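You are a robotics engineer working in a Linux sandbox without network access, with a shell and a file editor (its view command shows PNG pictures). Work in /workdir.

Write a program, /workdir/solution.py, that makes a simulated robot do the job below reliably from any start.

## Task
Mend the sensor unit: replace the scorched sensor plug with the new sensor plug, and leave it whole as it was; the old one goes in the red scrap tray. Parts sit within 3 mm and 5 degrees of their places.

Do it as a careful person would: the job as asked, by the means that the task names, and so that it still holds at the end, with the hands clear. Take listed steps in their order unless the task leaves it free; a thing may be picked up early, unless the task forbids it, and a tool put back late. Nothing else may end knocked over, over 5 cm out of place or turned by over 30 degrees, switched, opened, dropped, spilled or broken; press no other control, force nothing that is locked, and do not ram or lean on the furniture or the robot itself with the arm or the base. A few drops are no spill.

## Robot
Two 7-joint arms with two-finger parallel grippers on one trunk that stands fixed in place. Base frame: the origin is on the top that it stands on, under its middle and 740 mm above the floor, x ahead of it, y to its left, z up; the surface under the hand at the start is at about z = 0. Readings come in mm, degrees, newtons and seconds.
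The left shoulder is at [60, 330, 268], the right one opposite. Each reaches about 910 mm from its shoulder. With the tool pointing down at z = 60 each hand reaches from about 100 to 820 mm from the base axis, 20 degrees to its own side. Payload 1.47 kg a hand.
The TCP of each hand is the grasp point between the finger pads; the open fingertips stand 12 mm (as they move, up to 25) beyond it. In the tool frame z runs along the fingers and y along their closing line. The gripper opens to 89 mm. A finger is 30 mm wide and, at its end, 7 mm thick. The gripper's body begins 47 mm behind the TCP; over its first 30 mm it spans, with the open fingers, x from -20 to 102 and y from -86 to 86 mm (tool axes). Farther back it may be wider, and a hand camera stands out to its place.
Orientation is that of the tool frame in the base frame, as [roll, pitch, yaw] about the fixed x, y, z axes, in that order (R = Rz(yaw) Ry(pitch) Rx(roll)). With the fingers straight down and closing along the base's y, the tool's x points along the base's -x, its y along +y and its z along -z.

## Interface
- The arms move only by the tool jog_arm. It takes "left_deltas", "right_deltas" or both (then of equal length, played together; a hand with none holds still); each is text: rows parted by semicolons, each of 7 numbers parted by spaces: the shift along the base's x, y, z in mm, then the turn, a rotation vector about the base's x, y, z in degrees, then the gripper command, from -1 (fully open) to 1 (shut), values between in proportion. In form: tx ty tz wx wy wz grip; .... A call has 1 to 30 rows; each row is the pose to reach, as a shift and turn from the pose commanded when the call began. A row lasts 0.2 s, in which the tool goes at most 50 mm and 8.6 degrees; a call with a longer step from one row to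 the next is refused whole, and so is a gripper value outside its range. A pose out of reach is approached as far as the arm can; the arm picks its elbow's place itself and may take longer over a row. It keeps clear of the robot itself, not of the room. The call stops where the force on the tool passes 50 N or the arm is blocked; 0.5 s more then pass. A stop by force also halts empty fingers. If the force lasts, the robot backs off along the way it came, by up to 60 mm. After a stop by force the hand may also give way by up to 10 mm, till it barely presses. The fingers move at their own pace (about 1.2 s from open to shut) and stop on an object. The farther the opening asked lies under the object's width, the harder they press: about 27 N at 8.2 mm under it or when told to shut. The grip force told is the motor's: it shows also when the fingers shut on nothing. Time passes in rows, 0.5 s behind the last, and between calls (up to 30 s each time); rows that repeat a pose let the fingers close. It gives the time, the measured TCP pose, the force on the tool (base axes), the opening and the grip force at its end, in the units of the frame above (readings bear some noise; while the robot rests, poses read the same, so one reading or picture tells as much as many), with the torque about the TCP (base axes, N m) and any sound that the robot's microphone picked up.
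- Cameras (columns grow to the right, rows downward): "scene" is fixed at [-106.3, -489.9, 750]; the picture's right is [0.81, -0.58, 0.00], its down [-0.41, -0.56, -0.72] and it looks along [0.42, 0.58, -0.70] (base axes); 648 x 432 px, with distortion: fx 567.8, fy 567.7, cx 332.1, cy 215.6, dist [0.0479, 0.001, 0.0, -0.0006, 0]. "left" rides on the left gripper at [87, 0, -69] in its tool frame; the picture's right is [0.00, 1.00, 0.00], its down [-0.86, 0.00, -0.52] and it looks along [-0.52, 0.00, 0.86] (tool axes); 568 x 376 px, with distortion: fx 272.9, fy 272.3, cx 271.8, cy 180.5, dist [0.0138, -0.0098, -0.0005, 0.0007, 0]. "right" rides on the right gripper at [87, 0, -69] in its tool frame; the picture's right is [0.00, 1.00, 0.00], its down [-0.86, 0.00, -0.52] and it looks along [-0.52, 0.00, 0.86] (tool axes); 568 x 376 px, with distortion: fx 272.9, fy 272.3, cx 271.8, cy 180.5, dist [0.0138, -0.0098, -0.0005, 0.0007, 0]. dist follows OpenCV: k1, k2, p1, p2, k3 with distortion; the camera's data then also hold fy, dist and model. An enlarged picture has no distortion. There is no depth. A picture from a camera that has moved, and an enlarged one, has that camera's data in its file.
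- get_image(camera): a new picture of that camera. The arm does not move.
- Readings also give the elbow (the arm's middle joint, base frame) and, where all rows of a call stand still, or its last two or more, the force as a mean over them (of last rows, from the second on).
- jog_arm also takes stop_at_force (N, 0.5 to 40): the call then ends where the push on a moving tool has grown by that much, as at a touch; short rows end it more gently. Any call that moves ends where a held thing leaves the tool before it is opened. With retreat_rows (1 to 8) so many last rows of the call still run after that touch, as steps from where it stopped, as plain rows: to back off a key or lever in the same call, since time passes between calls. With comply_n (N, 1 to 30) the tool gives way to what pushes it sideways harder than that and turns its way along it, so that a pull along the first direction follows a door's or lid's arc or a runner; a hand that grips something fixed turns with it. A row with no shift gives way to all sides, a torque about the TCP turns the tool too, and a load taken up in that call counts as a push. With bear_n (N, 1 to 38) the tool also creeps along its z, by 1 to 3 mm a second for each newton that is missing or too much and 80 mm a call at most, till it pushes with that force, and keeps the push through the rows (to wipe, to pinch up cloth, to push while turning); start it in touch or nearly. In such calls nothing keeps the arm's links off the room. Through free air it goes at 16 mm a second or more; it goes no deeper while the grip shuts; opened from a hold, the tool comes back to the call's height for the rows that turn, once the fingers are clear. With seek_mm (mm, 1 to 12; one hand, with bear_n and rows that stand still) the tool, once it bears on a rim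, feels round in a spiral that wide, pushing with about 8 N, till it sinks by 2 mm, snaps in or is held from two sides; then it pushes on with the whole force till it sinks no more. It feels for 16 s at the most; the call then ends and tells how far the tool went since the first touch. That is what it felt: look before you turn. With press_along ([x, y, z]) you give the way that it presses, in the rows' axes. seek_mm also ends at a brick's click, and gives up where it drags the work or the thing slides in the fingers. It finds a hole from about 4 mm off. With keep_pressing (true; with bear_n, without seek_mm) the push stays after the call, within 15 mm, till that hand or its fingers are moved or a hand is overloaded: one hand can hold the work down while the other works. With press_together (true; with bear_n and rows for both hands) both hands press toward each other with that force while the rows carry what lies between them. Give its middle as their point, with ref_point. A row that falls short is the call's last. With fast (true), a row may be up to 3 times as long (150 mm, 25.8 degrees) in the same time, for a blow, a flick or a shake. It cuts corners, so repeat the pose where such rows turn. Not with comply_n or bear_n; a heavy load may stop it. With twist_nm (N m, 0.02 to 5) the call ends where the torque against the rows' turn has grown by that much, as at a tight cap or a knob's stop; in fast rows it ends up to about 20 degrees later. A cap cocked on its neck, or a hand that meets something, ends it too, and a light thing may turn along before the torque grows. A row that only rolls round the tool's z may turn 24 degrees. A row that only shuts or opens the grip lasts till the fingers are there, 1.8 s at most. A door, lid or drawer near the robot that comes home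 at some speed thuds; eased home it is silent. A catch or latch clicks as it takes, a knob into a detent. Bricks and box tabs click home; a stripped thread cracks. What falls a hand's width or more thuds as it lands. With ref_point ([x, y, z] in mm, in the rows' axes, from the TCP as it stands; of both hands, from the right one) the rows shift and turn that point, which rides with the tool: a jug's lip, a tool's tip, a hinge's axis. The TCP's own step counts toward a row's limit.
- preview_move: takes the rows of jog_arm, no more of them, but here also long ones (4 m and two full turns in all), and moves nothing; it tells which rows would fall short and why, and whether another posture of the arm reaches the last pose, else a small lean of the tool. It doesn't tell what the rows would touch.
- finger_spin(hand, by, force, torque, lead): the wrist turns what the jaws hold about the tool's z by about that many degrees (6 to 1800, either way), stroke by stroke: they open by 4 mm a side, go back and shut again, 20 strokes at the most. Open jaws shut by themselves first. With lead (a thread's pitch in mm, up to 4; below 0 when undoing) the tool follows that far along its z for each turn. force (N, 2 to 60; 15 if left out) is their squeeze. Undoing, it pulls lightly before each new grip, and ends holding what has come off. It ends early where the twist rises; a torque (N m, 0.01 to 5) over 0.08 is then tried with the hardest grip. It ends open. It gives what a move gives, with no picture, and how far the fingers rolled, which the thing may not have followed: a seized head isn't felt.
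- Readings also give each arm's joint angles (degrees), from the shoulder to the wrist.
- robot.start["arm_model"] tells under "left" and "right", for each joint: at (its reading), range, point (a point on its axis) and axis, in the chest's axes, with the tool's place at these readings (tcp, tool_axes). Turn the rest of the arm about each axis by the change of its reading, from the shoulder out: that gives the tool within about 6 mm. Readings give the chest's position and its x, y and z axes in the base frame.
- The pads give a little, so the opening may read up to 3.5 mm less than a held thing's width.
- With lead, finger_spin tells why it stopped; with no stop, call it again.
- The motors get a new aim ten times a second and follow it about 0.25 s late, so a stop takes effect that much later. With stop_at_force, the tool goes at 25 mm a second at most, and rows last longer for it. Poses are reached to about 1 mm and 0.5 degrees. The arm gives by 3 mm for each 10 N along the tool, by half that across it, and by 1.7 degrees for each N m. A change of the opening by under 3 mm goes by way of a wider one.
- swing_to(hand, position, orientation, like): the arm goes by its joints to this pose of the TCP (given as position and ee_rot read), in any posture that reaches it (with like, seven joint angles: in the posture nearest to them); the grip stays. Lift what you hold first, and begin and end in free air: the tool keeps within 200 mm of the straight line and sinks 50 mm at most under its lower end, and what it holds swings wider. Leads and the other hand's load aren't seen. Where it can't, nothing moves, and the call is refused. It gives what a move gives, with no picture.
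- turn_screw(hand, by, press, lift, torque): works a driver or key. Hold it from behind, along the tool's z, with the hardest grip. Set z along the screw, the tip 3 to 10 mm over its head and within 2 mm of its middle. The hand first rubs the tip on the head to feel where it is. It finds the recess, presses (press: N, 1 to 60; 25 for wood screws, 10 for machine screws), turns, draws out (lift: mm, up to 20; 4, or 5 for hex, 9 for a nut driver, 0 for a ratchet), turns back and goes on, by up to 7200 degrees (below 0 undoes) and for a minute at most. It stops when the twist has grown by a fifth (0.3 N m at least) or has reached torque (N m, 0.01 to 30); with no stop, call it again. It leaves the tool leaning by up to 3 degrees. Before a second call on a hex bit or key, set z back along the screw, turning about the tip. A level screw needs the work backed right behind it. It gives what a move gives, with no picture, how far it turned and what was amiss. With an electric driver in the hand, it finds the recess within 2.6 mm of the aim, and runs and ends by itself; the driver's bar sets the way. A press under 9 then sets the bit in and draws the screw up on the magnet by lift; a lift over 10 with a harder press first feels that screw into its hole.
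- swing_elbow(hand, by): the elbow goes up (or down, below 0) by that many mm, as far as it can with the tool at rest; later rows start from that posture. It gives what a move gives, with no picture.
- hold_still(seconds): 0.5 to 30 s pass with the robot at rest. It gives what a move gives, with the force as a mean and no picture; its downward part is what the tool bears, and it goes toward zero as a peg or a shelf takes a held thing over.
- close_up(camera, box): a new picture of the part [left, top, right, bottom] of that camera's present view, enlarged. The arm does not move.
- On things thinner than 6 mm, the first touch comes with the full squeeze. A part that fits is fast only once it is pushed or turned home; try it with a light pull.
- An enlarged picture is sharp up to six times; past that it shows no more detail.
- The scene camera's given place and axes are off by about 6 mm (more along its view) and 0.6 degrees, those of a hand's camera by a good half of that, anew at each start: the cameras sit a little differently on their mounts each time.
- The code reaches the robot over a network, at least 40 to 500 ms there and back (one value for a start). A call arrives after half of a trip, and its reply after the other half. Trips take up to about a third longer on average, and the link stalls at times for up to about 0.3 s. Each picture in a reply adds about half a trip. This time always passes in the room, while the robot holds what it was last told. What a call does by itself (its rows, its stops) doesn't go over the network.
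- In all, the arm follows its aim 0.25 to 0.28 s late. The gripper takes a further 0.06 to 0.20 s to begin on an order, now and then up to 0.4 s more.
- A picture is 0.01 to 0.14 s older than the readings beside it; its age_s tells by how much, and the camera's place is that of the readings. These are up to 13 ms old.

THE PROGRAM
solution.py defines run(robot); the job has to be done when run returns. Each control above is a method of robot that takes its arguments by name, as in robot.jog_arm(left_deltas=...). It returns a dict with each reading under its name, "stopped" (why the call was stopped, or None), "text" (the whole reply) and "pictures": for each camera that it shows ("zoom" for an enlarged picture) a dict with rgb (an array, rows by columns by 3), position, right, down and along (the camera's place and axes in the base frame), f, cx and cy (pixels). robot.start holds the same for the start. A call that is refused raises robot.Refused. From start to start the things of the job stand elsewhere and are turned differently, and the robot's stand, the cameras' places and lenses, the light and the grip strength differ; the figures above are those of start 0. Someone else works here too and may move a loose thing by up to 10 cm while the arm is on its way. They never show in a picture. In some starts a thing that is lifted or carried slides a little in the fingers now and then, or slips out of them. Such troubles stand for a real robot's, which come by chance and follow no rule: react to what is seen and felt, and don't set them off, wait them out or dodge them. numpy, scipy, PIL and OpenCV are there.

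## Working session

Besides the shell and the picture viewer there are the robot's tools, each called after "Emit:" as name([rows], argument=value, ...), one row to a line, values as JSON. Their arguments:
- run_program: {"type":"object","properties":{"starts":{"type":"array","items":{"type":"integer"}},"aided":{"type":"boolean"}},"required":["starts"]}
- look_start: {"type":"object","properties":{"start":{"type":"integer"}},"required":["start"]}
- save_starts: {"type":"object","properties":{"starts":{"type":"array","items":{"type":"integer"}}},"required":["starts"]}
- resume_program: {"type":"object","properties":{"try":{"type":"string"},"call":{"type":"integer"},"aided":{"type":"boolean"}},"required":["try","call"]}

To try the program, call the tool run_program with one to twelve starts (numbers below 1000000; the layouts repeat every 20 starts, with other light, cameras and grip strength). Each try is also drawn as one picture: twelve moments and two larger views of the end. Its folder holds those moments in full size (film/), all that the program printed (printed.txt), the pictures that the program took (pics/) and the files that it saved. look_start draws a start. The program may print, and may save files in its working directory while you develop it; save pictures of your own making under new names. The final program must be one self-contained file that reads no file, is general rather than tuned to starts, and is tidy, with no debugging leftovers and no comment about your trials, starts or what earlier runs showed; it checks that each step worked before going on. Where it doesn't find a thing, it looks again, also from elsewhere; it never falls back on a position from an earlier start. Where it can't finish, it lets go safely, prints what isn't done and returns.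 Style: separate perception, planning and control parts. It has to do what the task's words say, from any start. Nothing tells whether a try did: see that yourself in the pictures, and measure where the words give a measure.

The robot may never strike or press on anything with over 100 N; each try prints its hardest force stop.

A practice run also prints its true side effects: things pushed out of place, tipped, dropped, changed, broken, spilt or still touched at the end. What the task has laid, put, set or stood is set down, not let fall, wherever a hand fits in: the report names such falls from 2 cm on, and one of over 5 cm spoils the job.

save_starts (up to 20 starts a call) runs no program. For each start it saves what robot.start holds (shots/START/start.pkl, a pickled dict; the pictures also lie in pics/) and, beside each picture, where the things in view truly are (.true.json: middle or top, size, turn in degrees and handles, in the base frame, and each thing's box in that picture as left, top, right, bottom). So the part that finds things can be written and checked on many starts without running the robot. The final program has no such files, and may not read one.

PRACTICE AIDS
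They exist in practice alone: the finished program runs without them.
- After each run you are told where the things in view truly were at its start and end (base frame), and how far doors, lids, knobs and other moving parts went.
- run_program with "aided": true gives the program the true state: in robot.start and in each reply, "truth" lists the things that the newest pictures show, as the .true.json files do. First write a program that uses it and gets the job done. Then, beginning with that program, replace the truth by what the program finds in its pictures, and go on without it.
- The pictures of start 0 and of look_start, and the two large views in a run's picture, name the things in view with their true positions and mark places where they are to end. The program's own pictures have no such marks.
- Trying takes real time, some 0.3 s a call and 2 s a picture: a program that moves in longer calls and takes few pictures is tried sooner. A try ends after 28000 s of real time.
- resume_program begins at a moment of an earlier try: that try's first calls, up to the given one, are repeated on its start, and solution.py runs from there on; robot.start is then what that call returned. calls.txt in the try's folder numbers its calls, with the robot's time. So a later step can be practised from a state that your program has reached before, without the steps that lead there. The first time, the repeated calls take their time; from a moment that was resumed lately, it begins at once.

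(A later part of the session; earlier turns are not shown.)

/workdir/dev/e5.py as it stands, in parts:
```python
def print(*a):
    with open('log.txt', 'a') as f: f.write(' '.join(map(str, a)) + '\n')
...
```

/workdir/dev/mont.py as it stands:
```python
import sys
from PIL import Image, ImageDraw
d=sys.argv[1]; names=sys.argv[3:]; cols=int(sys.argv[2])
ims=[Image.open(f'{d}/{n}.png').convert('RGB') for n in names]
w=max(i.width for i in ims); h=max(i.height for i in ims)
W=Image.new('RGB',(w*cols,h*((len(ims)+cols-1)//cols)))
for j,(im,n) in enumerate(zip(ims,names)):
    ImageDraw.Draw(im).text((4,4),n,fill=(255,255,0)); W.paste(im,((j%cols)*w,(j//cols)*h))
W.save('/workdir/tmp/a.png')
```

Emit:
run_program(starts=[0,1,3,6,7,9,11,13,16,17], aided=true)

```text
start 0: the program ran to its end; ended at 116 s after 85 calls; force stops 0; side effects: none; picture: runs/008_start0/film.png
truly, at the start (base frame, mm): new sensor plug middle [350.0, 173.0, 19.0], turned -55.0 degrees; unit cover middle [205.0, -40.0, 58.0], turned -90.0 degrees; sensor unit leaflet middle [450.0, -81.0, 133.0], turned -96.0 degrees; red scrap tray middle [215.0, -240.0, 15.0], turned -90.0 degrees; sensor board middle [267.0, -423.0, 17.0], turned -91.0 degrees; sensor board middle [267.0, -497.0, 17.0], turned -87.0 degrees; board rest middle [225.0, -460.0, 6.0], turned -90.0 degrees
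truly, at the end (base frame, mm): new sensor plug middle [204.0, -40.0, 59.0], turned -90.0 degrees; unit cover middle [205.0, -40.0, 58.0], turned -90.0 degrees; scorched sensor plug middle [212.0, -241.0, 23.0], turned -90.0 degrees; red scrap tray top [215.0, -240.0, 3.0], turned -90.0 degrees; sensor unit leaflet middle [450.0, -81.0, 133.0], turned -96.0 degrees; red scrap tray middle [215.0, -240.0, 15.0], turned -90.0 degrees; sensor board middle [267.0, -497.0, 17.0], turned -87.0 degrees; sensor board middle [183.0, -497.0, 17.0], turned -93.0 degrees; board carrier middle [200.0, -720.0, 31.0], turned -90.0 degrees; clamp bar middle [320.0, -720.0, 17.0], turned -90.0 degrees; board rest middle [225.0, -460.0, 6.0], turned -90.0 degrees; bar rest middle [320.0, -720.0, 6.0], turned -90.0 degrees; carrier leaflet middle [504.0, -720.0, 133.0], turned -90.0 degrees; sensor board middle [267.0, -423.0, 17.0], turned -91.0 degrees; sensor board middle [183.0, -423.0, 17.0], turned -88.0 degrees

start 1: the program ran to its end; ended at 132 s after 85 calls; force stops 0; side effects: none; picture: runs/008_start1/film.png
truly, at the start (base frame, mm): new sensor plug middle [240.0, -95.0, 19.0], turned -105.0 degrees; unit cover middle [305.0, 10.0, 58.0], turned -90.0 degrees; red scrap tray top [315.0, -190.0, 3.0], turned -90.0 degrees; sensor board middle [367.0, -373.0, 17.0], turned -91.0 degrees; sensor board middle [367.0, -447.0, 17.0], turned -87.0 degrees; board rest middle [325.0, -410.0, 6.0], turned -90.0 degrees; sensor board middle [283.0, -373.0, 17.0], turned -88.0 degrees; sensor unit leaflet middle [535.0, -90.0, 133.0], turned -91.0 degrees; sensor board middle [283.0, -447.0, 17.0], turned -93.0 degrees; red scrap tray middle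 [315.0, -190.0, 15.0], turned -90.0 degrees; carrier leaflet middle [604.0, -670.0, 133.0], turned -90.0 degrees; clamp bar middle [420.0, -670.0, 17.0], turned -90.0 degrees; bar rest middle [420.0, -670.0, 6.0], turned -90.0 degrees
truly, at the end (base frame, mm): new sensor plug middle [304.0, 10.0, 59.0], turned -90.0 degrees; unit cover middle [305.0, 10.0, 58.0], turned -90.0 degrees; scorched sensor plug middle [315.0, -191.0, 23.0], turned -90.0 degrees; red scrap tray top [315.0, -190.0, 3.0], turned -90.0 degrees; sensor unit leaflet middle [535.0, -90.0, 133.0], turned -91.0 degrees; red scrap tray middle [315.0, -190.0, 15.0], turned -90.0 degrees; board carrier middle [300.0, -670.0, 31.0], turned -90.0 degrees; sensor board middle [283.0, -447.0, 17.0], turned -93.0 degrees; clamp bar middle [420.0, -670.0, 17.0], turned -90.0 degrees; sensor board middle [367.0, -447.0, 17.0], turned -87.0 degrees; sensor board middle [283.0, -373.0, 17.0], turned -88.0 degrees; sensor board middle [367.0, -373.0, 17.0], turned -91.0 degrees; bar rest middle [420.0, -670.0, 6.0], turned -90.0 degrees; board rest middle [325.0, -410.0, 6.0], turned -90.0 degrees

start 3: the program ran to its end; ended at 132 s after 85 calls; force stops 0; side effects: none; picture: runs/008_start3/film.png
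truly, at the start (base frame, mm): new sensor plug middle [214.0, 171.0, 19.0], turned -73.0 degrees; unit cover middle [205.0, -40.0, 58.0], turned -90.0 degrees; sensor unit leaflet middle [436.0, -56.0, 133.0], turned -91.0 degrees; sensor board middle [267.0, -423.0, 17.0], turned -91.0 degrees; red scrap tray middle [215.0, -240.0, 15.0], turned -90.0 degrees; sensor board middle [183.0, -423.0, 17.0], turned -88.0 degrees; sensor board middle [267.0, -497.0, 17.0], turned -87.0 degrees; board rest middle [225.0, -460.0, 6.0], turned -90.0 degrees; sensor board middle [183.0, -497.0, 17.0], turned -93.0 degrees
truly, at the end (base frame, mm): new sensor plug middle [204.0, -40.0, 59.0], turned -90.0 degrees; unit cover middle [153.0, 247.0, 26.0], turned -86.0 degrees; scorched sensor plug middle [215.0, -239.0, 23.0], turned -90.0 degrees; red scrap tray top [215.0, -240.0, 3.0], turned -90.0 degrees; sensor board middle [267.0, -423.0, 17.0], turned -91.0 degrees; red scrap tray middle [215.0, -240.0, 15.0], turned -90.0 degrees; sensor board middle [183.0, -423.0, 17.0], turned -88.0 degrees; board rest middle [225.0, -460.0, 6.0], turned -90.0 degrees; sensor board middle [267.0, -497.0, 17.0], turned -87.0 degrees; sensor board middle [183.0, -497.0, 17.0], turned -93.0 degrees; sensor unit leaflet middle [436.0, -56.0, 133.0], turned -91.0 degrees; board carrier middle [200.0, -720.0, 31.0], turned -90.0 degrees; clamp bar middle [320.0, -720.0, 17.0], turned -90.0 degrees; bar rest middle [320.0, -720.0, 6.0], turned -90.0 degrees; carrier leaflet middle [504.0, -720.0, 133.0], turned -90.0 degrees

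start 6: the program ran to its end; ended at 114 s after 85 calls; force stops 0; side effects: none; picture: runs/008_start6/film.png
truly, at the start (base frame, mm): new sensor plug middle [412.0, 32.0, 19.0], turned -119.0 degrees; unit cover middle [255.0, -40.0, 58.0], turned -90.0 degrees; red scrap tray top [265.0, -240.0, 3.0], turned -90.0 degrees; sensor unit leaflet middle [546.0, 51.0, 133.0], turned -89.0 degrees; red scrap tray middle [265.0, -240.0, 15.0], turned -90.0 degrees; sensor board middle [317.0, -423.0, 17.0], turned -91.0 degrees; board rest middle [275.0, -460.0, 6.0], turned -90.0 degrees; sensor board middle [317.0, -497.0, 17.0], turned -87.0 degrees
truly, at the end (base frame, mm): new sensor plug middle [254.0, -40.0, 59.0], turned -90.0 degrees; unit cover middle [255.0, -40.0, 58.0], turned -90.0 degrees; scorched sensor plug middle [266.0, -242.0, 23.0], turned -90.0 degrees; red scrap tray top [265.0, -240.0, 3.0], turned -90.0 degrees; red scrap tray middle [265.0, -240.0, 15.0], turned -90.0 degrees; sensor unit leaflet middle [546.0, 51.0, 133.0], turned -89.0 degrees; sensor board middle [233.0, -497.0, 17.0], turned -93.0 degrees; board carrier middle [250.0, -720.0, 31.0], turned -90.0 degrees; sensor board middle [317.0, -497.0, 17.0], turned -87.0 degrees; clamp bar middle [370.0, -720.0, 17.0], turned -90.0 degrees; board rest middle [275.0, -460.0, 6.0], turned -90.0 degrees; sensor board middle [233.0, -423.0, 17.0], turned -88.0 degrees; sensor board middle [317.0, -423.0, 17.0], turned -91.0 degrees; bar rest middle [370.0, -720.0, 6.0], turned -90.0 degrees; carrier leaflet middle [554.0, -720.0, 133.0], turned -90.0 degrees

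start 7: the program ran to its end; ended at 134 s after 85 calls; force stops 0; side effects: none; picture: runs/008_start7/film.png
truly, at the start (base frame, mm): new sensor plug middle [251.0, 166.0, 19.0], turned -115.0 degrees; unit cover middle [205.0, 10.0, 58.0], turned -90.0 degrees; red scrap tray top [215.0, -190.0, 3.0], turned -90.0 degrees; sensor unit leaflet middle [437.0, 144.0, 133.0], turned -76.0 degrees; red scrap tray middle [215.0, -190.0, 15.0], turned -90.0 degrees; sensor board middle [267.0, -373.0, 17.0], turned -91.0 degrees; sensor board middle [183.0, -373.0, 17.0], turned -88.0 degrees; board rest middle [225.0, -410.0, 6.0], turned -90.0 degrees; sensor board middle [267.0, -447.0, 17.0], turned -87.0 degrees
truly, at the end (base frame, mm): new sensor plug middle [204.0, 10.0, 59.0], turned -90.0 degrees; scorched sensor plug middle [214.0, -189.0, 23.0], turned -90.0 degrees; red scrap tray top [215.0, -190.0, 3.0], turned -90.0 degrees; red scrap tray middle [215.0, -190.0, 15.0], turned -90.0 degrees; sensor board middle [183.0, -373.0, 17.0], turned -88.0 degrees; sensor board middle [267.0, -373.0, 17.0], turned -91.0 degrees; board rest middle [225.0, -410.0, 6.0], turned -90.0 degrees; sensor board middle [183.0, -447.0, 17.0], turned -93.0 degrees; sensor board middle [267.0, -447.0, 17.0], turned -87.0 degrees; board carrier middle [200.0, -670.0, 31.0], turned -90.0 degrees; clamp bar middle [320.0, -670.0, 17.0], turned -90.0 degrees; bar rest middle [320.0, -670.0, 6.0], turned -90.0 degrees; carrier leaflet middle [504.0, -670.0, 133.0], turned -90.0 degrees

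start 9: the program ran to its end; ended at 141 s after 87 calls; force stops 0; side effects: none; picture: runs/008_start9/film.png
truly, at the start (base frame, mm): new sensor plug middle [101.0, 17.0, 19.0], turned -43.0 degrees; unit cover middle [255.0, 10.0, 58.0], turned -90.0 degrees; red scrap tray top [372.0, 11.0, 3.0], turned 21.0 degrees; sensor unit leaflet middle [563.0, 73.0, 133.0], turned -92.0 degrees; red scrap tray middle [372.0, 11.0, 15.0], turned 21.0 degrees; sensor board middle [317.0, -373.0, 17.0], turned -91.0 degrees; sensor board middle [233.0, -373.0, 17.0], turned -88.0 degrees; board rest middle [275.0, -410.0, 6.0], turned -90.0 degrees
truly, at the end (base frame, mm): new sensor plug middle [254.0, 10.0, 59.0], turned -89.0 degrees; unit cover middle [255.0, 10.0, 58.0], turned -90.0 degrees; red scrap tray middle [372.0, 11.0, 15.0], turned 21.0 degrees; sensor unit leaflet middle [563.0, 73.0, 133.0], turned -92.0 degrees; board carrier middle [250.0, -670.0, 31.0], turned -90.0 degrees; clamp bar middle [370.0, -670.0, 17.0], turned -90.0 degrees; sensor board middle [233.0, -447.0, 17.0], turned -93.0 degrees; bar rest middle [370.0, -670.0, 6.0], turned -90.0 degrees; sensor board middle [317.0, -447.0, 17.0], turned -87.0 degrees; sensor board middle [233.0, -373.0, 17.0], turned -88.0 degrees; sensor board middle [317.0, -373.0, 17.0], turned -91.0 degrees; board rest middle [275.0, -410.0, 6.0], turned -90.0 degrees; carrier leaflet middle [554.0, -670.0, 133.0], turned -90.0 degrees

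start 11: the program ran to its end; ended at 132 s after 86 calls; force stops 0; side effects: none; picture: runs/008_start11/film.png
truly, at the start (base frame, mm): new sensor plug middle [221.0, 137.0, 19.0], turned 123.0 degrees; unit cover middle [305.0, 60.0, 58.0], turned -90.0 degrees; red scrap tray top [315.0, -140.0, 3.0], turned -90.0 degrees; red scrap tray middle [315.0, -140.0, 15.0], turned -90.0 degrees; sensor unit leaflet middle [569.0, 151.0, 133.0], turned -91.0 degrees; sensor board middle [367.0, -323.0, 17.0], turned -91.0 degrees; sensor board middle [283.0, -323.0, 17.0], turned -88.0 degrees; board rest middle [325.0, -360.0, 6.0], turned -90.0 degrees; sensor board middle [367.0, -397.0, 17.0], turned -87.0 degrees
truly, at the end (base frame, mm): new sensor plug middle [304.0, 60.0, 59.0], turned -90.0 degrees; unit cover middle [305.0, 60.0, 58.0], turned -90.0 degrees; scorched sensor plug middle [314.0, -140.0, 23.0], turned -90.0 degrees; red scrap tray top [315.0, -140.0, 3.0], turned -90.0 degrees; red scrap tray middle [315.0, -140.0, 15.0], turned -90.0 degrees; sensor unit leaflet middle [569.0, 151.0, 133.0], turned -91.0 degrees; board carrier middle [300.0, -620.0, 31.0], turned -90.0 degrees; clamp bar middle [420.0, -620.0, 17.0], turned -90.0 degrees; bar rest middle [420.0, -620.0, 6.0], turned -90.0 degrees; sensor board middle [283.0, -323.0, 17.0], turned -88.0 degrees; sensor board middle [283.0, -397.0, 17.0], turned -93.0 degrees; sensor board middle [367.0, -323.0, 17.0], turned -91.0 degrees; sensor board middle [367.0, -397.0, 17.0], turned -87.0 degrees

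start 13: the program ran to its end; ended at 152 s after 87 calls; force stops 0; side effects: none; picture: runs/008_start13/film.png
truly, at the start (base frame, mm): new sensor plug middle [104.0, 83.0, 19.0], turned 147.0 degrees; unit cover middle [205.0, 10.0, 58.0], turned -90.0 degrees; red scrap tray top [215.0, -190.0, 3.0], turned -90.0 degrees; sensor unit leaflet middle [440.0, 88.0, 133.0], turned -90.0 degrees; red scrap tray middle [215.0, -190.0, 15.0], turned -90.0 degrees; sensor board middle [267.0, -373.0, 17.0], turned -91.0 degrees; sensor board middle [183.0, -373.0, 17.0], turned -88.0 degrees; board rest middle [225.0, -410.0, 6.0], turned -90.0 degrees; sensor board middle [267.0, -447.0, 17.0], turned -87.0 degrees
truly, at the end (base frame, mm): new sensor plug middle [204.0, 10.0, 59.0], turned -90.0 degrees; unit cover middle [205.0, 10.0, 58.0], turned -90.0 degrees; scorched sensor plug middle [213.0, -189.0, 23.0], turned -90.0 degrees; red scrap tray top [215.0, -190.0, 3.0], turned -90.0 degrees; sensor unit leaflet middle [440.0, 88.0, 133.0], turned -90.0 degrees; red scrap tray middle [215.0, -190.0, 15.0], turned -90.0 degrees; board carrier middle [200.0, -670.0, 31.0], turned -90.0 degrees; clamp bar middle [320.0, -670.0, 17.0], turned -90.0 degrees; bar rest middle [320.0, -670.0, 6.0], turned -90.0 degrees; carrier leaflet middle [504.0, -670.0, 133.0], turned -90.0 degrees; sensor board middle [267.0, -447.0, 17.0], turned -87.0 degrees; sensor board middle [183.0, -447.0, 17.0], turned -93.0 degrees; sensor board middle [183.0, -373.0, 17.0], turned -88.0 degrees; board rest middle [225.0, -410.0, 6.0], turned -90.0 degrees; sensor board middle [267.0, -373.0, 17.0], turned -91.0 degrees

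start 16: the program crashed; ended at 35 s after 23 calls; force stops 0; side effects: unit cover is still touched; picture: runs/008_start16/film.png
truly, at the start (base frame, mm): new sensor plug middle [217.0, 218.0, 19.0], turned 169.0 degrees; unit cover middle [205.0, -40.0, 58.0], turned -90.0 degrees; red scrap tray top [215.0, -240.0, 3.0], turned -90.0 degrees; sensor unit leaflet middle [420.0, -115.0, 133.0], turned -82.0 degrees; red scrap tray middle [215.0, -240.0, 15.0], turned -90.0 degrees; sensor board middle [267.0, -423.0, 17.0], turned -91.0 degrees; sensor board middle [183.0, -423.0, 17.0], turned -88.0 degrees; sensor board middle [267.0, -497.0, 17.0], turned -87.0 degrees; board rest middle [225.0, -460.0, 6.0], turned -90.0 degrees
truly, at the end (base frame, mm): new sensor plug middle [217.0, 218.0, 19.0], turned 169.0 degrees; unit cover middle [204.0, -40.0, 119.0], turned -90.0 degrees; scorched sensor plug middle [204.0, -40.0, 59.0], turned -90.0 degrees; red scrap tray top [215.0, -240.0, 3.0], turned -90.0 degrees; sensor unit leaflet middle [420.0, -115.0, 133.0], turned -82.0 degrees; red scrap tray middle [215.0, -240.0, 15.0], turned -90.0 degrees; sensor board middle [267.0, -497.0, 17.0], turned -87.0 degrees; sensor board middle [183.0, -497.0, 17.0], turned -93.0 degrees; clamp bar middle [320.0, -720.0, 17.0], turned -90.0 degrees; board carrier middle [200.0, -720.0, 31.0], turned -90.0 degrees; bar rest middle [320.0, -720.0, 6.0], turned -90.0 degrees; board rest middle [225.0, -460.0, 6.0], turned -90.0 degrees; carrier leaflet middle [504.0, -720.0, 133.0], turned -90.0 degrees; sensor board middle [183.0, -423.0, 17.0], turned -88.0 degrees; sensor board middle [267.0, -423.0, 17.0], turned -91.0 degrees
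Traceback (most recent call last):
  File "solution.py", line 111, in run
    spot = next(s for s in spots if np.linalg.norm(s - plug[:2]) > 130)
StopIteration

start 17: the program ran to its end; ended at 129 s after 87 calls; force stops 0; side effects: none; picture: runs/008_start17/film.png
truly, at the start (base frame, mm): new sensor plug middle [132.0, 18.0, 19.0], turned -93.0 degrees; unit cover middle [255.0, 60.0, 58.0], turned -90.0 degrees; red scrap tray top [265.0, -140.0, 3.0], turned -90.0 degrees; sensor unit leaflet middle [468.0, 156.0, 133.0], turned -92.0 degrees; red scrap tray middle [265.0, -140.0, 15.0], turned -90.0 degrees; sensor board middle [317.0, -323.0, 17.0], turned -91.0 degrees; sensor board middle [233.0, -323.0, 17.0], turned -88.0 degrees; board rest middle [275.0, -360.0, 6.0], turned -90.0 degrees; sensor board middle [317.0, -397.0, 17.0], turned -87.0 degrees; sensor board middle [233.0, -397.0, 17.0], turned -93.0 degrees
truly, at the end (base frame, mm): new sensor plug middle [254.0, 60.0, 59.0], turned -90.0 degrees; unit cover middle [255.0, 60.0, 58.0], turned -90.0 degrees; scorched sensor plug middle [264.0, -140.0, 23.0], turned -90.0 degrees; red scrap tray top [265.0, -140.0, 3.0], turned -90.0 degrees; sensor unit leaflet middle [468.0, 156.0, 133.0], turned -92.0 degrees; red scrap tray middle [265.0, -140.0, 15.0], turned -90.0 degrees; board carrier middle [250.0, -620.0, 31.0], turned -90.0 degrees; clamp bar middle [370.0, -620.0, 17.0], turned -90.0 degrees; bar rest middle [370.0, -620.0, 6.0], turned -90.0 degrees; sensor board middle [233.0, -397.0, 17.0], turned -93.0 degrees; sensor board middle [233.0, -323.0, 17.0], turned -88.0 degrees; carrier leaflet middle [554.0, -620.0, 133.0], turned -90.0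 degrees; sensor board middle [317.0, -323.0, 17.0], turned -91.0 degrees; sensor board middle [317.0, -397.0, 17.0], turned -87.0 degrees; board rest middle [275.0, -360.0, 6.0], turned -90.0 degrees
```

```bash
cd /workdir; for s in 3 7 9; do echo == $s; grep -E "^(OFF|grip|lift|up|carried|turned|hover|push|seek|plug|cover|tray|down|low)" runs/008_start$s/log.txt | cut -c1-125 | awk '{k=$1; if (k=="OFF"||k=="plug"||k=="cover"||k=="tray"||$0 ~ /no truth/ || $0 ~ /heard/ || $0 ~ /w [0-9]\./) print}' ; done; echo; for s in 0 1 6 11 13 17; do echo == $s; grep -E "^(OFF|plug|cover)" runs/008_start$s/log.txt | cut -c1-100|tr '\n' ';'; grep -E "^(hover|push)" runs/008_start$s/log.txt | cut -c1-110; done
```

```text
== 3
grip       t 27.2 unit cov rel [ 1.  1. 26.] yaw -0 tilt 0 w 60.0 F [-0.1  3.5  0.8] ['heard: pop']
OFF [  9.8 -54.7  -2.3] 
OFF [  8.2 -42.1  64.9] 
OFF [  0.2   0.6 -16.1] 
lift       t 47.0 scorched rel [ 2. -0. 13.] yaw -0 tilt 0 w 24.1 F [-1.2 -0.5  0.8] ['heard: pop']
tray [ 215. -240.   15.]
OFF [-2.6 -2.1  3.8] 
tray [215.0, -240.0, 15.0]
plug [214. 171.  19.] -73.0 0
push       t 77.9 new sens rel [ 1. -0. 13.] yaw 1 tilt 0 w 24.0 F [-1.4  1.3 -3.1] ['heard: snap', "stopped in row 10 (left 
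cover [153. 247.  26.] -86.0 0
OFF [-0.5 -0.7 27.5] 
OFF [ 0.4 -1.3 62.5] 
grip       t 100.3 unit cov rel [ 0.  1. 89.] yaw 0 tilt 0 w 0.0 F [0.  0.  0.7] 
lift       t 101.5 unit cov rel [ -0.   1. 106.] yaw 0 tilt 0 w 0.0 F [-0.4 -0.1 -0.1] 
up         t 103.0 unit cov rel [ -2.   3. 180.] yaw 0 tilt 0 w 0.0 F [-0.4  0.8  0.1] 
carried    t 105.4 unit cov rel [ 54. 287. 118.] yaw 4 tilt 0 w 0.0 F [ 0.1 -0.2  0. ] 
hover      t 111.8 unit cov rel [108. 574. 163.] yaw 4 tilt 0 w 0.0 F [0.5 0.8 0.6] 
push       t 115.7 unit cov rel [105. 573. 147.] yaw 4 tilt 0 w 0.0 F [ 0.4  0.6 -0.3] 
seek       t 128.3 unit cov rel [105. 573.  67.] yaw 4 tilt 0 w 0.0 F [ 0.1  0.1 -0.1] 
== 7
grip       t 30.4 unit cov rel [-0.  1. 26.] yaw 0 tilt 0 w 59.8 F [0.  3.3 0.3] ['heard: pop']
OFF [  0.4 -67.1   0.6] 
OFF [  0.7 -67.   83. ] 
OFF [  0.   -0.8 -44.8] 
lift       t 48.5 scorched rel [ 1. -0. 14.] yaw -0 tilt 0 w 23.9 F [ 0.3 -0.6  0. ] ['heard: pop']
tray [ 215. -190.   15.]
tray [215.0, -190.0, 15.0]
plug [251. 166.  19.] -115.0 0
push       t 79.7 new sens rel [-1. -0. 11.] yaw 0 tilt 0 w 24.2 F [-0.7 -0.9  1.3] ['heard: snap', "stopped in row 10 (left 
cover [207. 323.  30.] -90.0 90
OFF [ -2.7 -57.5  -2.4] 
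OFF [ -1.8 -56.3  40.8] 
OFF [ -1.8 -56.3  77.8] 
grip       t 103.0 unit cov rel [ -2.  56. 101.] yaw 0 tilt 90 w 0.0 F [ 0.1 -1.2 -0.2] 
lift       t 104.3 unit cov rel [ -2.  56. 117.] yaw 0 tilt 90 w 0.0 F [ 1.   0.2 -1.4] 
up         t 106.0 unit cov rel [ -1.  58. 193.] yaw 0 tilt 90 w 0.0 F [-0.2 -0.9  1.1] 
carried    t 108.2 unit cov rel [ -2. 311. 114.] yaw 0 tilt 90 w 0.0 F [ 0.5  0.  -0.9] 
OFF [ 0.  45.  -5.5] 
hover      t 113.2 unit cov rel [ -4. 579. 149.] yaw 0 tilt 90 w 0.0 F [ 1.  -0.9  0.5] 
push       t 117.2 unit cov rel [ -3. 580. 133.] yaw 0 tilt 90 w 0.0 F [0.1 0.4 0.3] 
seek       t 129.8 unit cov rel [ -3. 580.  53.] yaw 0 tilt 90 w 0.0 F [ 0.1 -0.8 -0.1] 
== 9
lift       t 32.0 unit cov rel [ 2.  0. 28.] yaw 0 tilt 0 w 60.0 F [ 0.5  0.1 -1. ] ['heard: pop']
grip       t 47.9 scorched rel [ 1.  0. 13.] yaw 0 tilt 0 w 23.8 F [-0.2 -3.1 -0.4] ['heard: pop']
tray [372.  11.  15.]
tray [372.0, 11.0, 15.0]
plug [101.  17.  19.] -43.0 0
push       t 87.3 new sens rel [-1.  0. 11.] yaw -179 tilt 0 w 24.2 F [0.3 0.7 1.1] ['heard: snap', "stopped in row 10 (left 
cover [253. 160.  26.] -90.0 0
push       t 127.8 unit cov rel [-1. -0. 28.] yaw -0 tilt 0 w 60.1 F [1.  0.1 0.5] ['heard: snap', "stopped in row 15 (left h

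== 0
plug [350. 173.  19.] -55.0 0;cover [205. 110.  26.] -90.0 0;hover      t 71.2 new sens rel [ 1.  0. 13.] yaw -0 tilt 1 w 24.0 F [0.6 0.5 0.6] 
push       t 73.9 new sens rel [ 0. -0. 13.] yaw 0 tilt 0 w 24.0 F [-0.5 -0.8 -0.4] ['heard: snap', "stopped i
hover      t 99.1 unit cov rel [-1. -1. 28.] yaw 0 tilt 0 w 59.7 F [-1.2 -0.2  0.7] 
push       t 102.7 unit cov rel [-1. -0. 28.] yaw 0 tilt 0 w 59.7 F [ 0.9 -1.8 -2.4] ['heard: snap', "stopped 
== 1
plug [240. -95.  19.] -105.0 0;cover [305. 160.  26.] -90.0 0;hover      t 86.1 new sens rel [ 2.  0. 14.] yaw -0 tilt 1 w 24.2 F [-0.6 -0.1 -0.2] 
push       t 88.5 new sens rel [ 3. -0. 13.] yaw -0 tilt 1 w 24.2 F [1.2 0.  1. ] ["stopped in row 8 (left han
hover      t 114.5 unit cov rel [-1.  0. 26.] yaw 0 tilt 0 w 60.0 F [-0.5  0.3 -0.8] 
push       t 118.4 unit cov rel [-2. -0. 26.] yaw -0 tilt 0 w 60.0 F [ 1.8  0.3 -1.6] ['heard: snap', "stopped
== 6
plug [412.  32.  19.] -119.0 0;cover [257. 110.  26.] -90.0 0;OFF [-5.8 -1.1 -1.9] ;hover      t 71.8 new sens rel [-1. -0. 15.] yaw 0 tilt 2 w 23.9 F [0.  0.  0.6] 
push       t 74.3 new sens rel [-2.  0. 15.] yaw 0 tilt 1 w 23.9 F [ 0.8 -0.7 -3. ] ['heard: snap', "stopped i
hover      t 103.4 unit cov rel [ 2. -0. 34.] yaw 0 tilt 2 w 60.2 F [-0.4 -0.6  0.2] 
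push       t 106.1 unit cov rel [ 3.  0. 34.] yaw 0 tilt 2 w 60.2 F [-0.7  0.3  0.3] ["stopped in row 10 (left
== 11
plug [221. 137.  19.] 123.0 0;cover [304. 311.  26.] -90.0 0;hover      t 82.7 new sens rel [-2.  0. 12.] yaw -180 tilt 0 w 24.1 F [0.3 0.4 0.3] 
push       t 84.9 new sens rel [-1.  0. 12.] yaw -180 tilt 0 w 24.1 F [-0.4  0.9 -5.2] ['heard: snap', "stoppe
hover      t 123.8 unit cov rel [ 0. -0. 34.] yaw 0 tilt 1 w 59.8 F [-0.6  0.7  0.5] 
push       t 126.8 unit cov rel [ 0.  0. 34.] yaw 0 tilt 1 w 59.8 F [-0.5  0.4  0. ] ["stopped in row 12 (left
== 13
plug [104.  83.  19.] 147.0 0;cover [207. 259.  26.] -90.0 0;OFF [ 0.  -0.7  9.3] ;hover      t 105.4 new sens rel [-2. -0. 16.] yaw -0 tilt 0 w 23.7 F [-0.6  0.2 -0.8] 
push       t 107.8 new sens rel [-2. -0. 15.] yaw -0 tilt 0 w 23.7 F [-0.1  0.9  0.6] ["stopped in row 7 (left
hover      t 137.6 unit cov rel [ 0. -0. 36.] yaw 0 tilt 0 w 60.1 F [-1.9 -0.8  0.1] 
push       t 141.7 unit cov rel [ 0. -0. 36.] yaw 0 tilt 0 w 60.1 F [ 0.2 -1.   0.4] ['heard: snap', "stopped 
== 17
plug [132.  18.  19.] -93.0 0;cover [254. 210.  26.] -90.0 0;hover      t 83.0 new sens rel [-0. -0. 12.] yaw -180 tilt 0 w 23.9 F [0.3 0.5 0. ] 
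push       t 85.6 new sens rel [ 0.  0. 12.] yaw -180 tilt 0 w 23.9 F [-0.2  0.1 -0.2] ['heard: snap', "stoppe
hover      t 120.8 unit cov rel [-1. -0. 33.] yaw 0 tilt 0 w 59.9 F [-0.1 -0.6 -0.3] 
push       t 123.3 unit cov rel [-0. -1. 32.] yaw 0 tilt 0 w 59.9 F [-2.1  0.5  0.5] ["stopped in row 8 (left 
```

```bash
cd /workdir; for s in 1 6 11 13 17; do echo == $s; grep -E "^(grip|lift|up|carried|turned|hover|push|seek|down|low)" runs/008_start$s/log.txt | sed -E 's/ +t ([0-9.]+) (.{8}) rel \[ *([-0-9]+)\. +([-0-9]+)\. +([-0-9]+)\.\] yaw ([-0-9]+) tilt ([0-9]+) w.*/ \3,\5,t\7/' | tr '\n' '|' | sed 's/grip/\ngrip/g'; echo; done; grep -h "^seek" runs/008_start{1,6,11,13,17}/log.txt | cut -c1-200
```

```text
== 1

grip 1,26,t0|lift 1,25,t0|up 0,30,t0|carried 1,29,t0|low 1,30,t0|down 0,30,t0|
grip 1,10,t0|lift 2,10,t0|up 2,10,t0|carried 1,11,t0|low 1,11,t0|down 1,11,t0|
grip 3,14,t1|lift 3,13,t1|up 2,13,t1|turned 3,14,t1|carried 2,13,t1|hover 2,14,t1|push 3,13,t1|seek 3,13,t0|
grip -2,26,t0|lift -1,27,t0|up -2,26,t0|carried -2,26,t0|hover -1,26,t0|push -2,26,t0|seek -1,26,t0|
== 6

grip -2,28,t0|lift -2,28,t0|up -1,28,t0|carried -1,27,t0|low -2,27,t0|down -1,27,t0|
grip 0,13,t0|lift -0,13,t0|up -0,13,t0|carried 0,13,t0|low 0,13,t0|down 0,13,t0|
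grip -2,16,t2|lift -2,15,t2|up -1,15,t2|turned -2,15,t2|carried -2,15,t2|hover -1,15,t2|push -2,15,t1|seek -2,14,t0|
grip 3,28,t0|lift 4,28,t0|up 4,28,t0|carried 2,34,t2|hover 2,34,t2|push 3,34,t2|seek 3,34,t0|
== 11

grip 1,28,t0|lift 1,28,t0|up 1,28,t0|carried 1,28,t0|low 1,28,t0|down 1,28,t0|
grip 1,13,t0|lift 1,13,t0|up 2,13,t0|carried 1,13,t0|low 1,13,t0|down 1,13,t0|
grip -1,12,t0|lift -1,12,t0|up -1,12,t0|turned -2,12,t0|carried -2,12,t0|hover -2,12,t0|push -1,12,t0|seek -1,11,t0|
grip 2,28,t0|lift 1,28,t0|up 1,33,t1|carried 0,34,t1|hover 0,34,t1|push 0,34,t1|seek 1,34,t0|
== 13

grip -0,27,t0|lift -1,27,t0|up -1,27,t0|carried -1,27,t0|low 0,27,t0|down -0,27,t1|
grip 2,13,t0|lift 2,13,t0|up 1,13,t0|carried 2,13,t0|low 2,13,t0|down 2,13,t0|
grip -2,15,t0|lift -2,14,t0|up -2,14,t0|turned -1,16,t0|carried -2,16,t0|hover -2,16,t0|push -2,15,t0|seek -2,15,t0|
grip -0,36,t0|lift 0,36,t0|up 0,36,t0|carried 0,37,t0|hover 0,36,t0|push 0,36,t0|seek 0,36,t0|
== 17

grip 0,27,t0|lift 1,27,t0|up 1,26,t0|carried 1,26,t0|low 1,27,t0|down 1,26,t0|
grip 1,14,t0|lift 1,14,t0|up 2,14,t0|carried 1,14,t0|low 1,14,t0|down 1,14,t0|
grip -0,12,t0|lift -1,12,t0|up -1,12,t0|turned -1,12,t0|carried 0,11,t0|hover -0,12,t0|push 0,12,t0|seek 0,11,t0|
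grip 0,27,t0|lift -1,27,t0|up -0,27,t0|carried -0,31,t0|hover -1,33,t0|push -0,32,t0|seek -0,32,t0|
seek       t 91.0 new sens rel [ 3. -0. 13.] yaw -0 tilt 0 w 24.2 F [ 0.7 -0.2  1.3] ['the left tool went since the first touch: [0.0, 0.0, -0.8]', 'heard: snap', 'stopped in row 3 (left hand): it san
seek       t 128.9 unit cov rel [-1.  0. 26.] yaw 0 tilt 0 w 60.0 F [0.1 1.8 1.7] ['the left tool went since the first touch: [0.1, 0.1, -0.8]', 'stopped in row 3 (left hand): it sank and bears again,
seek       t 84.7 new sens rel [-2.  0. 14.] yaw -0 tilt 0 w 23.9 F [ 0.2 -0.5  0.1] ['the left tool went since the first touch: [-0.9, -0.2, -1.0]', 'stopped in row 3 (left hand): it sank and bears a
seek       t 110.8 unit cov rel [ 3. -0. 34.] yaw 0 tilt 0 w 60.2 F [ 0.  -0.1  0.6] ['the left tool went since the first touch: [-0.8, -0.2, -7.0]', 'heard: snap', 'stopped in row 3 (left hand): it s
seek       t 96.9 new sens rel [-1. -0. 11.] yaw 180 tilt 0 w 24.1 F [-0.3  1.2 -0.6] ['the left tool went since the first touch: [-0.2, 0.1, -0.7]', 'stopped in row 3 (left hand): it sank and bears a
seek       t 128.9 unit cov rel [ 1.  0. 34.] yaw 0 tilt 0 w 59.8 F [-1.3 -0.5 -0.7] ['the left tool went since the first touch: [0.4, 0.7, -0.8]', 'heard: snap', 'stopped in row 3 (left hand): it san
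seek       t 112.9 new sens rel [-2.  0. 15.] yaw 0 tilt 0 w 23.7 F [-0.4  0.4  1. ] ['the left tool went since the first touch: [-0.1, 1.2, -3.5]', 'heard: snap', 'stopped in row 3 (left hand): it sa
seek       t 148.9 unit cov rel [ 0. -0. 36.] yaw -1 tilt 0 w 60.6 F [ 1.  -0.2  0.2] ['the left tool went since the first touch: [0.0, -0.2, -0.6]', 'stopped in row 3 (left hand): it sank and bears a
seek       t 95.2 new sens rel [ 0.  0. 11.] yaw -180 tilt 0 w 23.9 F [ 0.4 -0.7  1.6] ['the left tool went since the first touch: [-0.2, 0.0, -0.2]', 'stopped in row 3 (left hand): it sank and bears 
seek       t 125.8 unit cov rel [-0. -0. 32.] yaw 0 tilt 0 w 59.9 F [-0.2  0.6  0.7] ['the left tool went since the first touch: [-0.8, 1.0, -4.4]', 'heard: snap', 'stopped in row 3 (left hand): it sa
```

```bash
cd /workdir; python3 dev/mont.py runs 2 008_start0/surveyA 008_start0/surveyB 008_start9/surveyA 008_start9/surveyB 008_start17/surveyA 008_start16/surveyB
```

```text
(no output)
```

View /workdir/tmp/a.png

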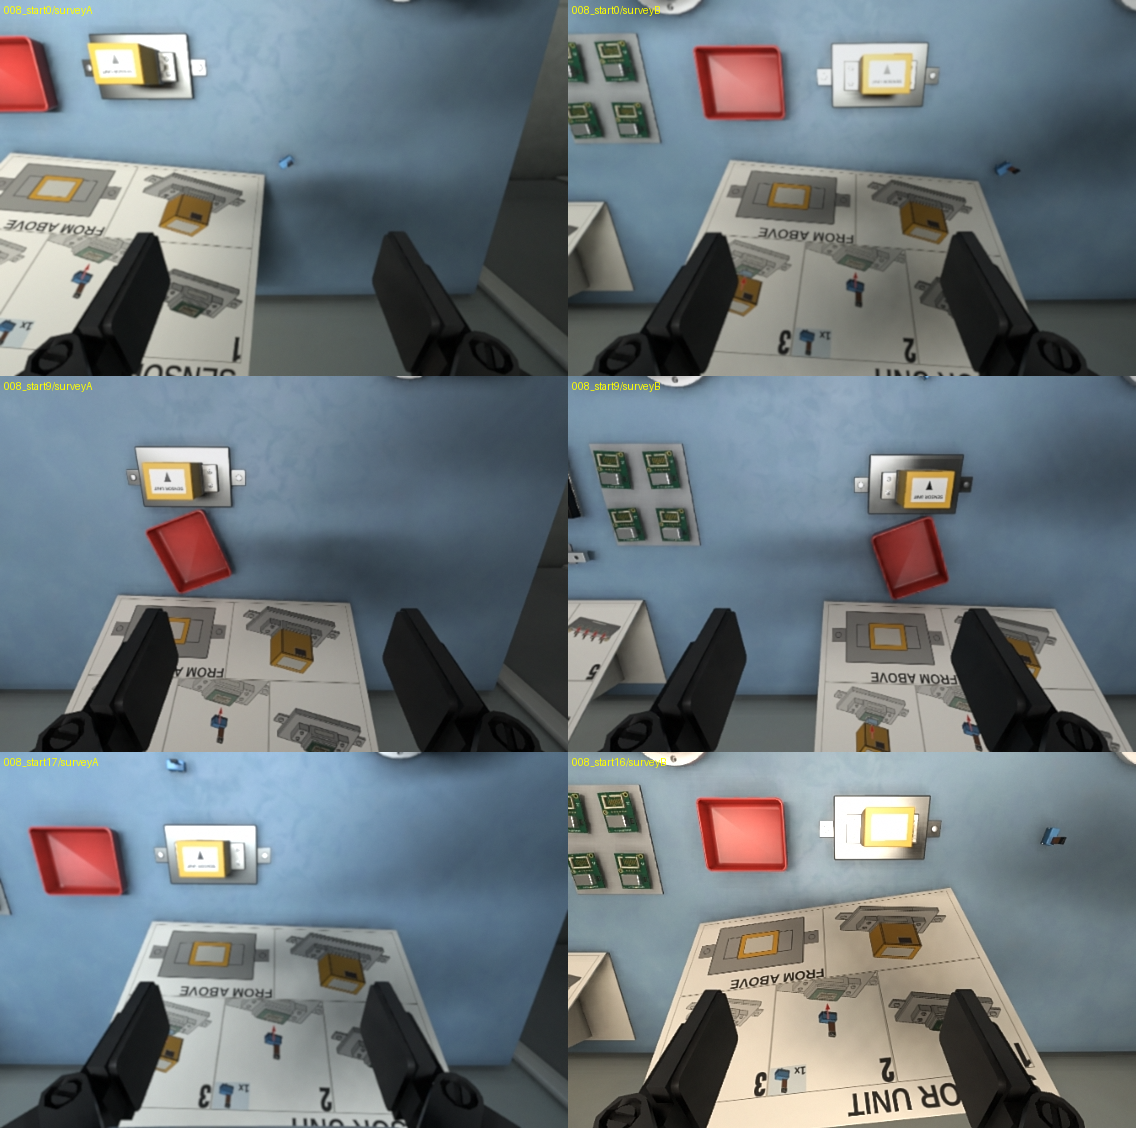

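```bash
cd /workdir; cat > dev/feat.py <<'EOF'
import pickle, numpy as np, cv2, sys
def load(p): return pickle.load(open(p+'.pkl','rb'))
rows=[]
for s in [0,1,3,6,9,11,13,17]:
    d=f'runs/008_start{s}/'
    sv=load(d+'surveyA')['rgb'][:220].reshape(-1,3).astype(float)
    tab=np.median(sv,0); print(s,tab, np.round(np.log(tab[2]/tab[0]),2), np.round(np.log(tab[1]/np.sqrt(tab[0]*tab[2])),2))
    row=[]
    for n in ['new_z','above_z']:
        im=cv2.GaussianBlur(load(d+n)['rgb'].astype(np.float32),(0,0),1.0)
        l=np.log(im/tab*np.array([120,155,190])+6)
        b=l[...,2]-l[...,0]-np.log(196/126)
        v=cv2.applyColorMap(np.clip(128+b*160,0,255).astype(np.uint8),cv2.COLORMAP_TURBO)
        row+= [cv2.resize(load(d+n)['rgb'][...,::-1],(284,188)),cv2.resize(v,(284,188))]
    rows.append(np.hstack(row))
cv2.imwrite('tmp/a.png',np.vstack(rows))
EOF
python3 dev/feat.py
```

```text
0 [120. 135. 142.] 0.17 0.03
1 [117. 133. 148.] 0.24 0.01
3 [111. 128. 136.] 0.2 0.04
6 [112. 122. 137.] 0.2 -0.02
9 [103. 117. 131.] 0.24 0.01
11 [122. 139. 152.] 0.22 0.02
13 [101. 120. 136.] 0.3 0.02
17 [120. 147. 165.] 0.32 0.04
```

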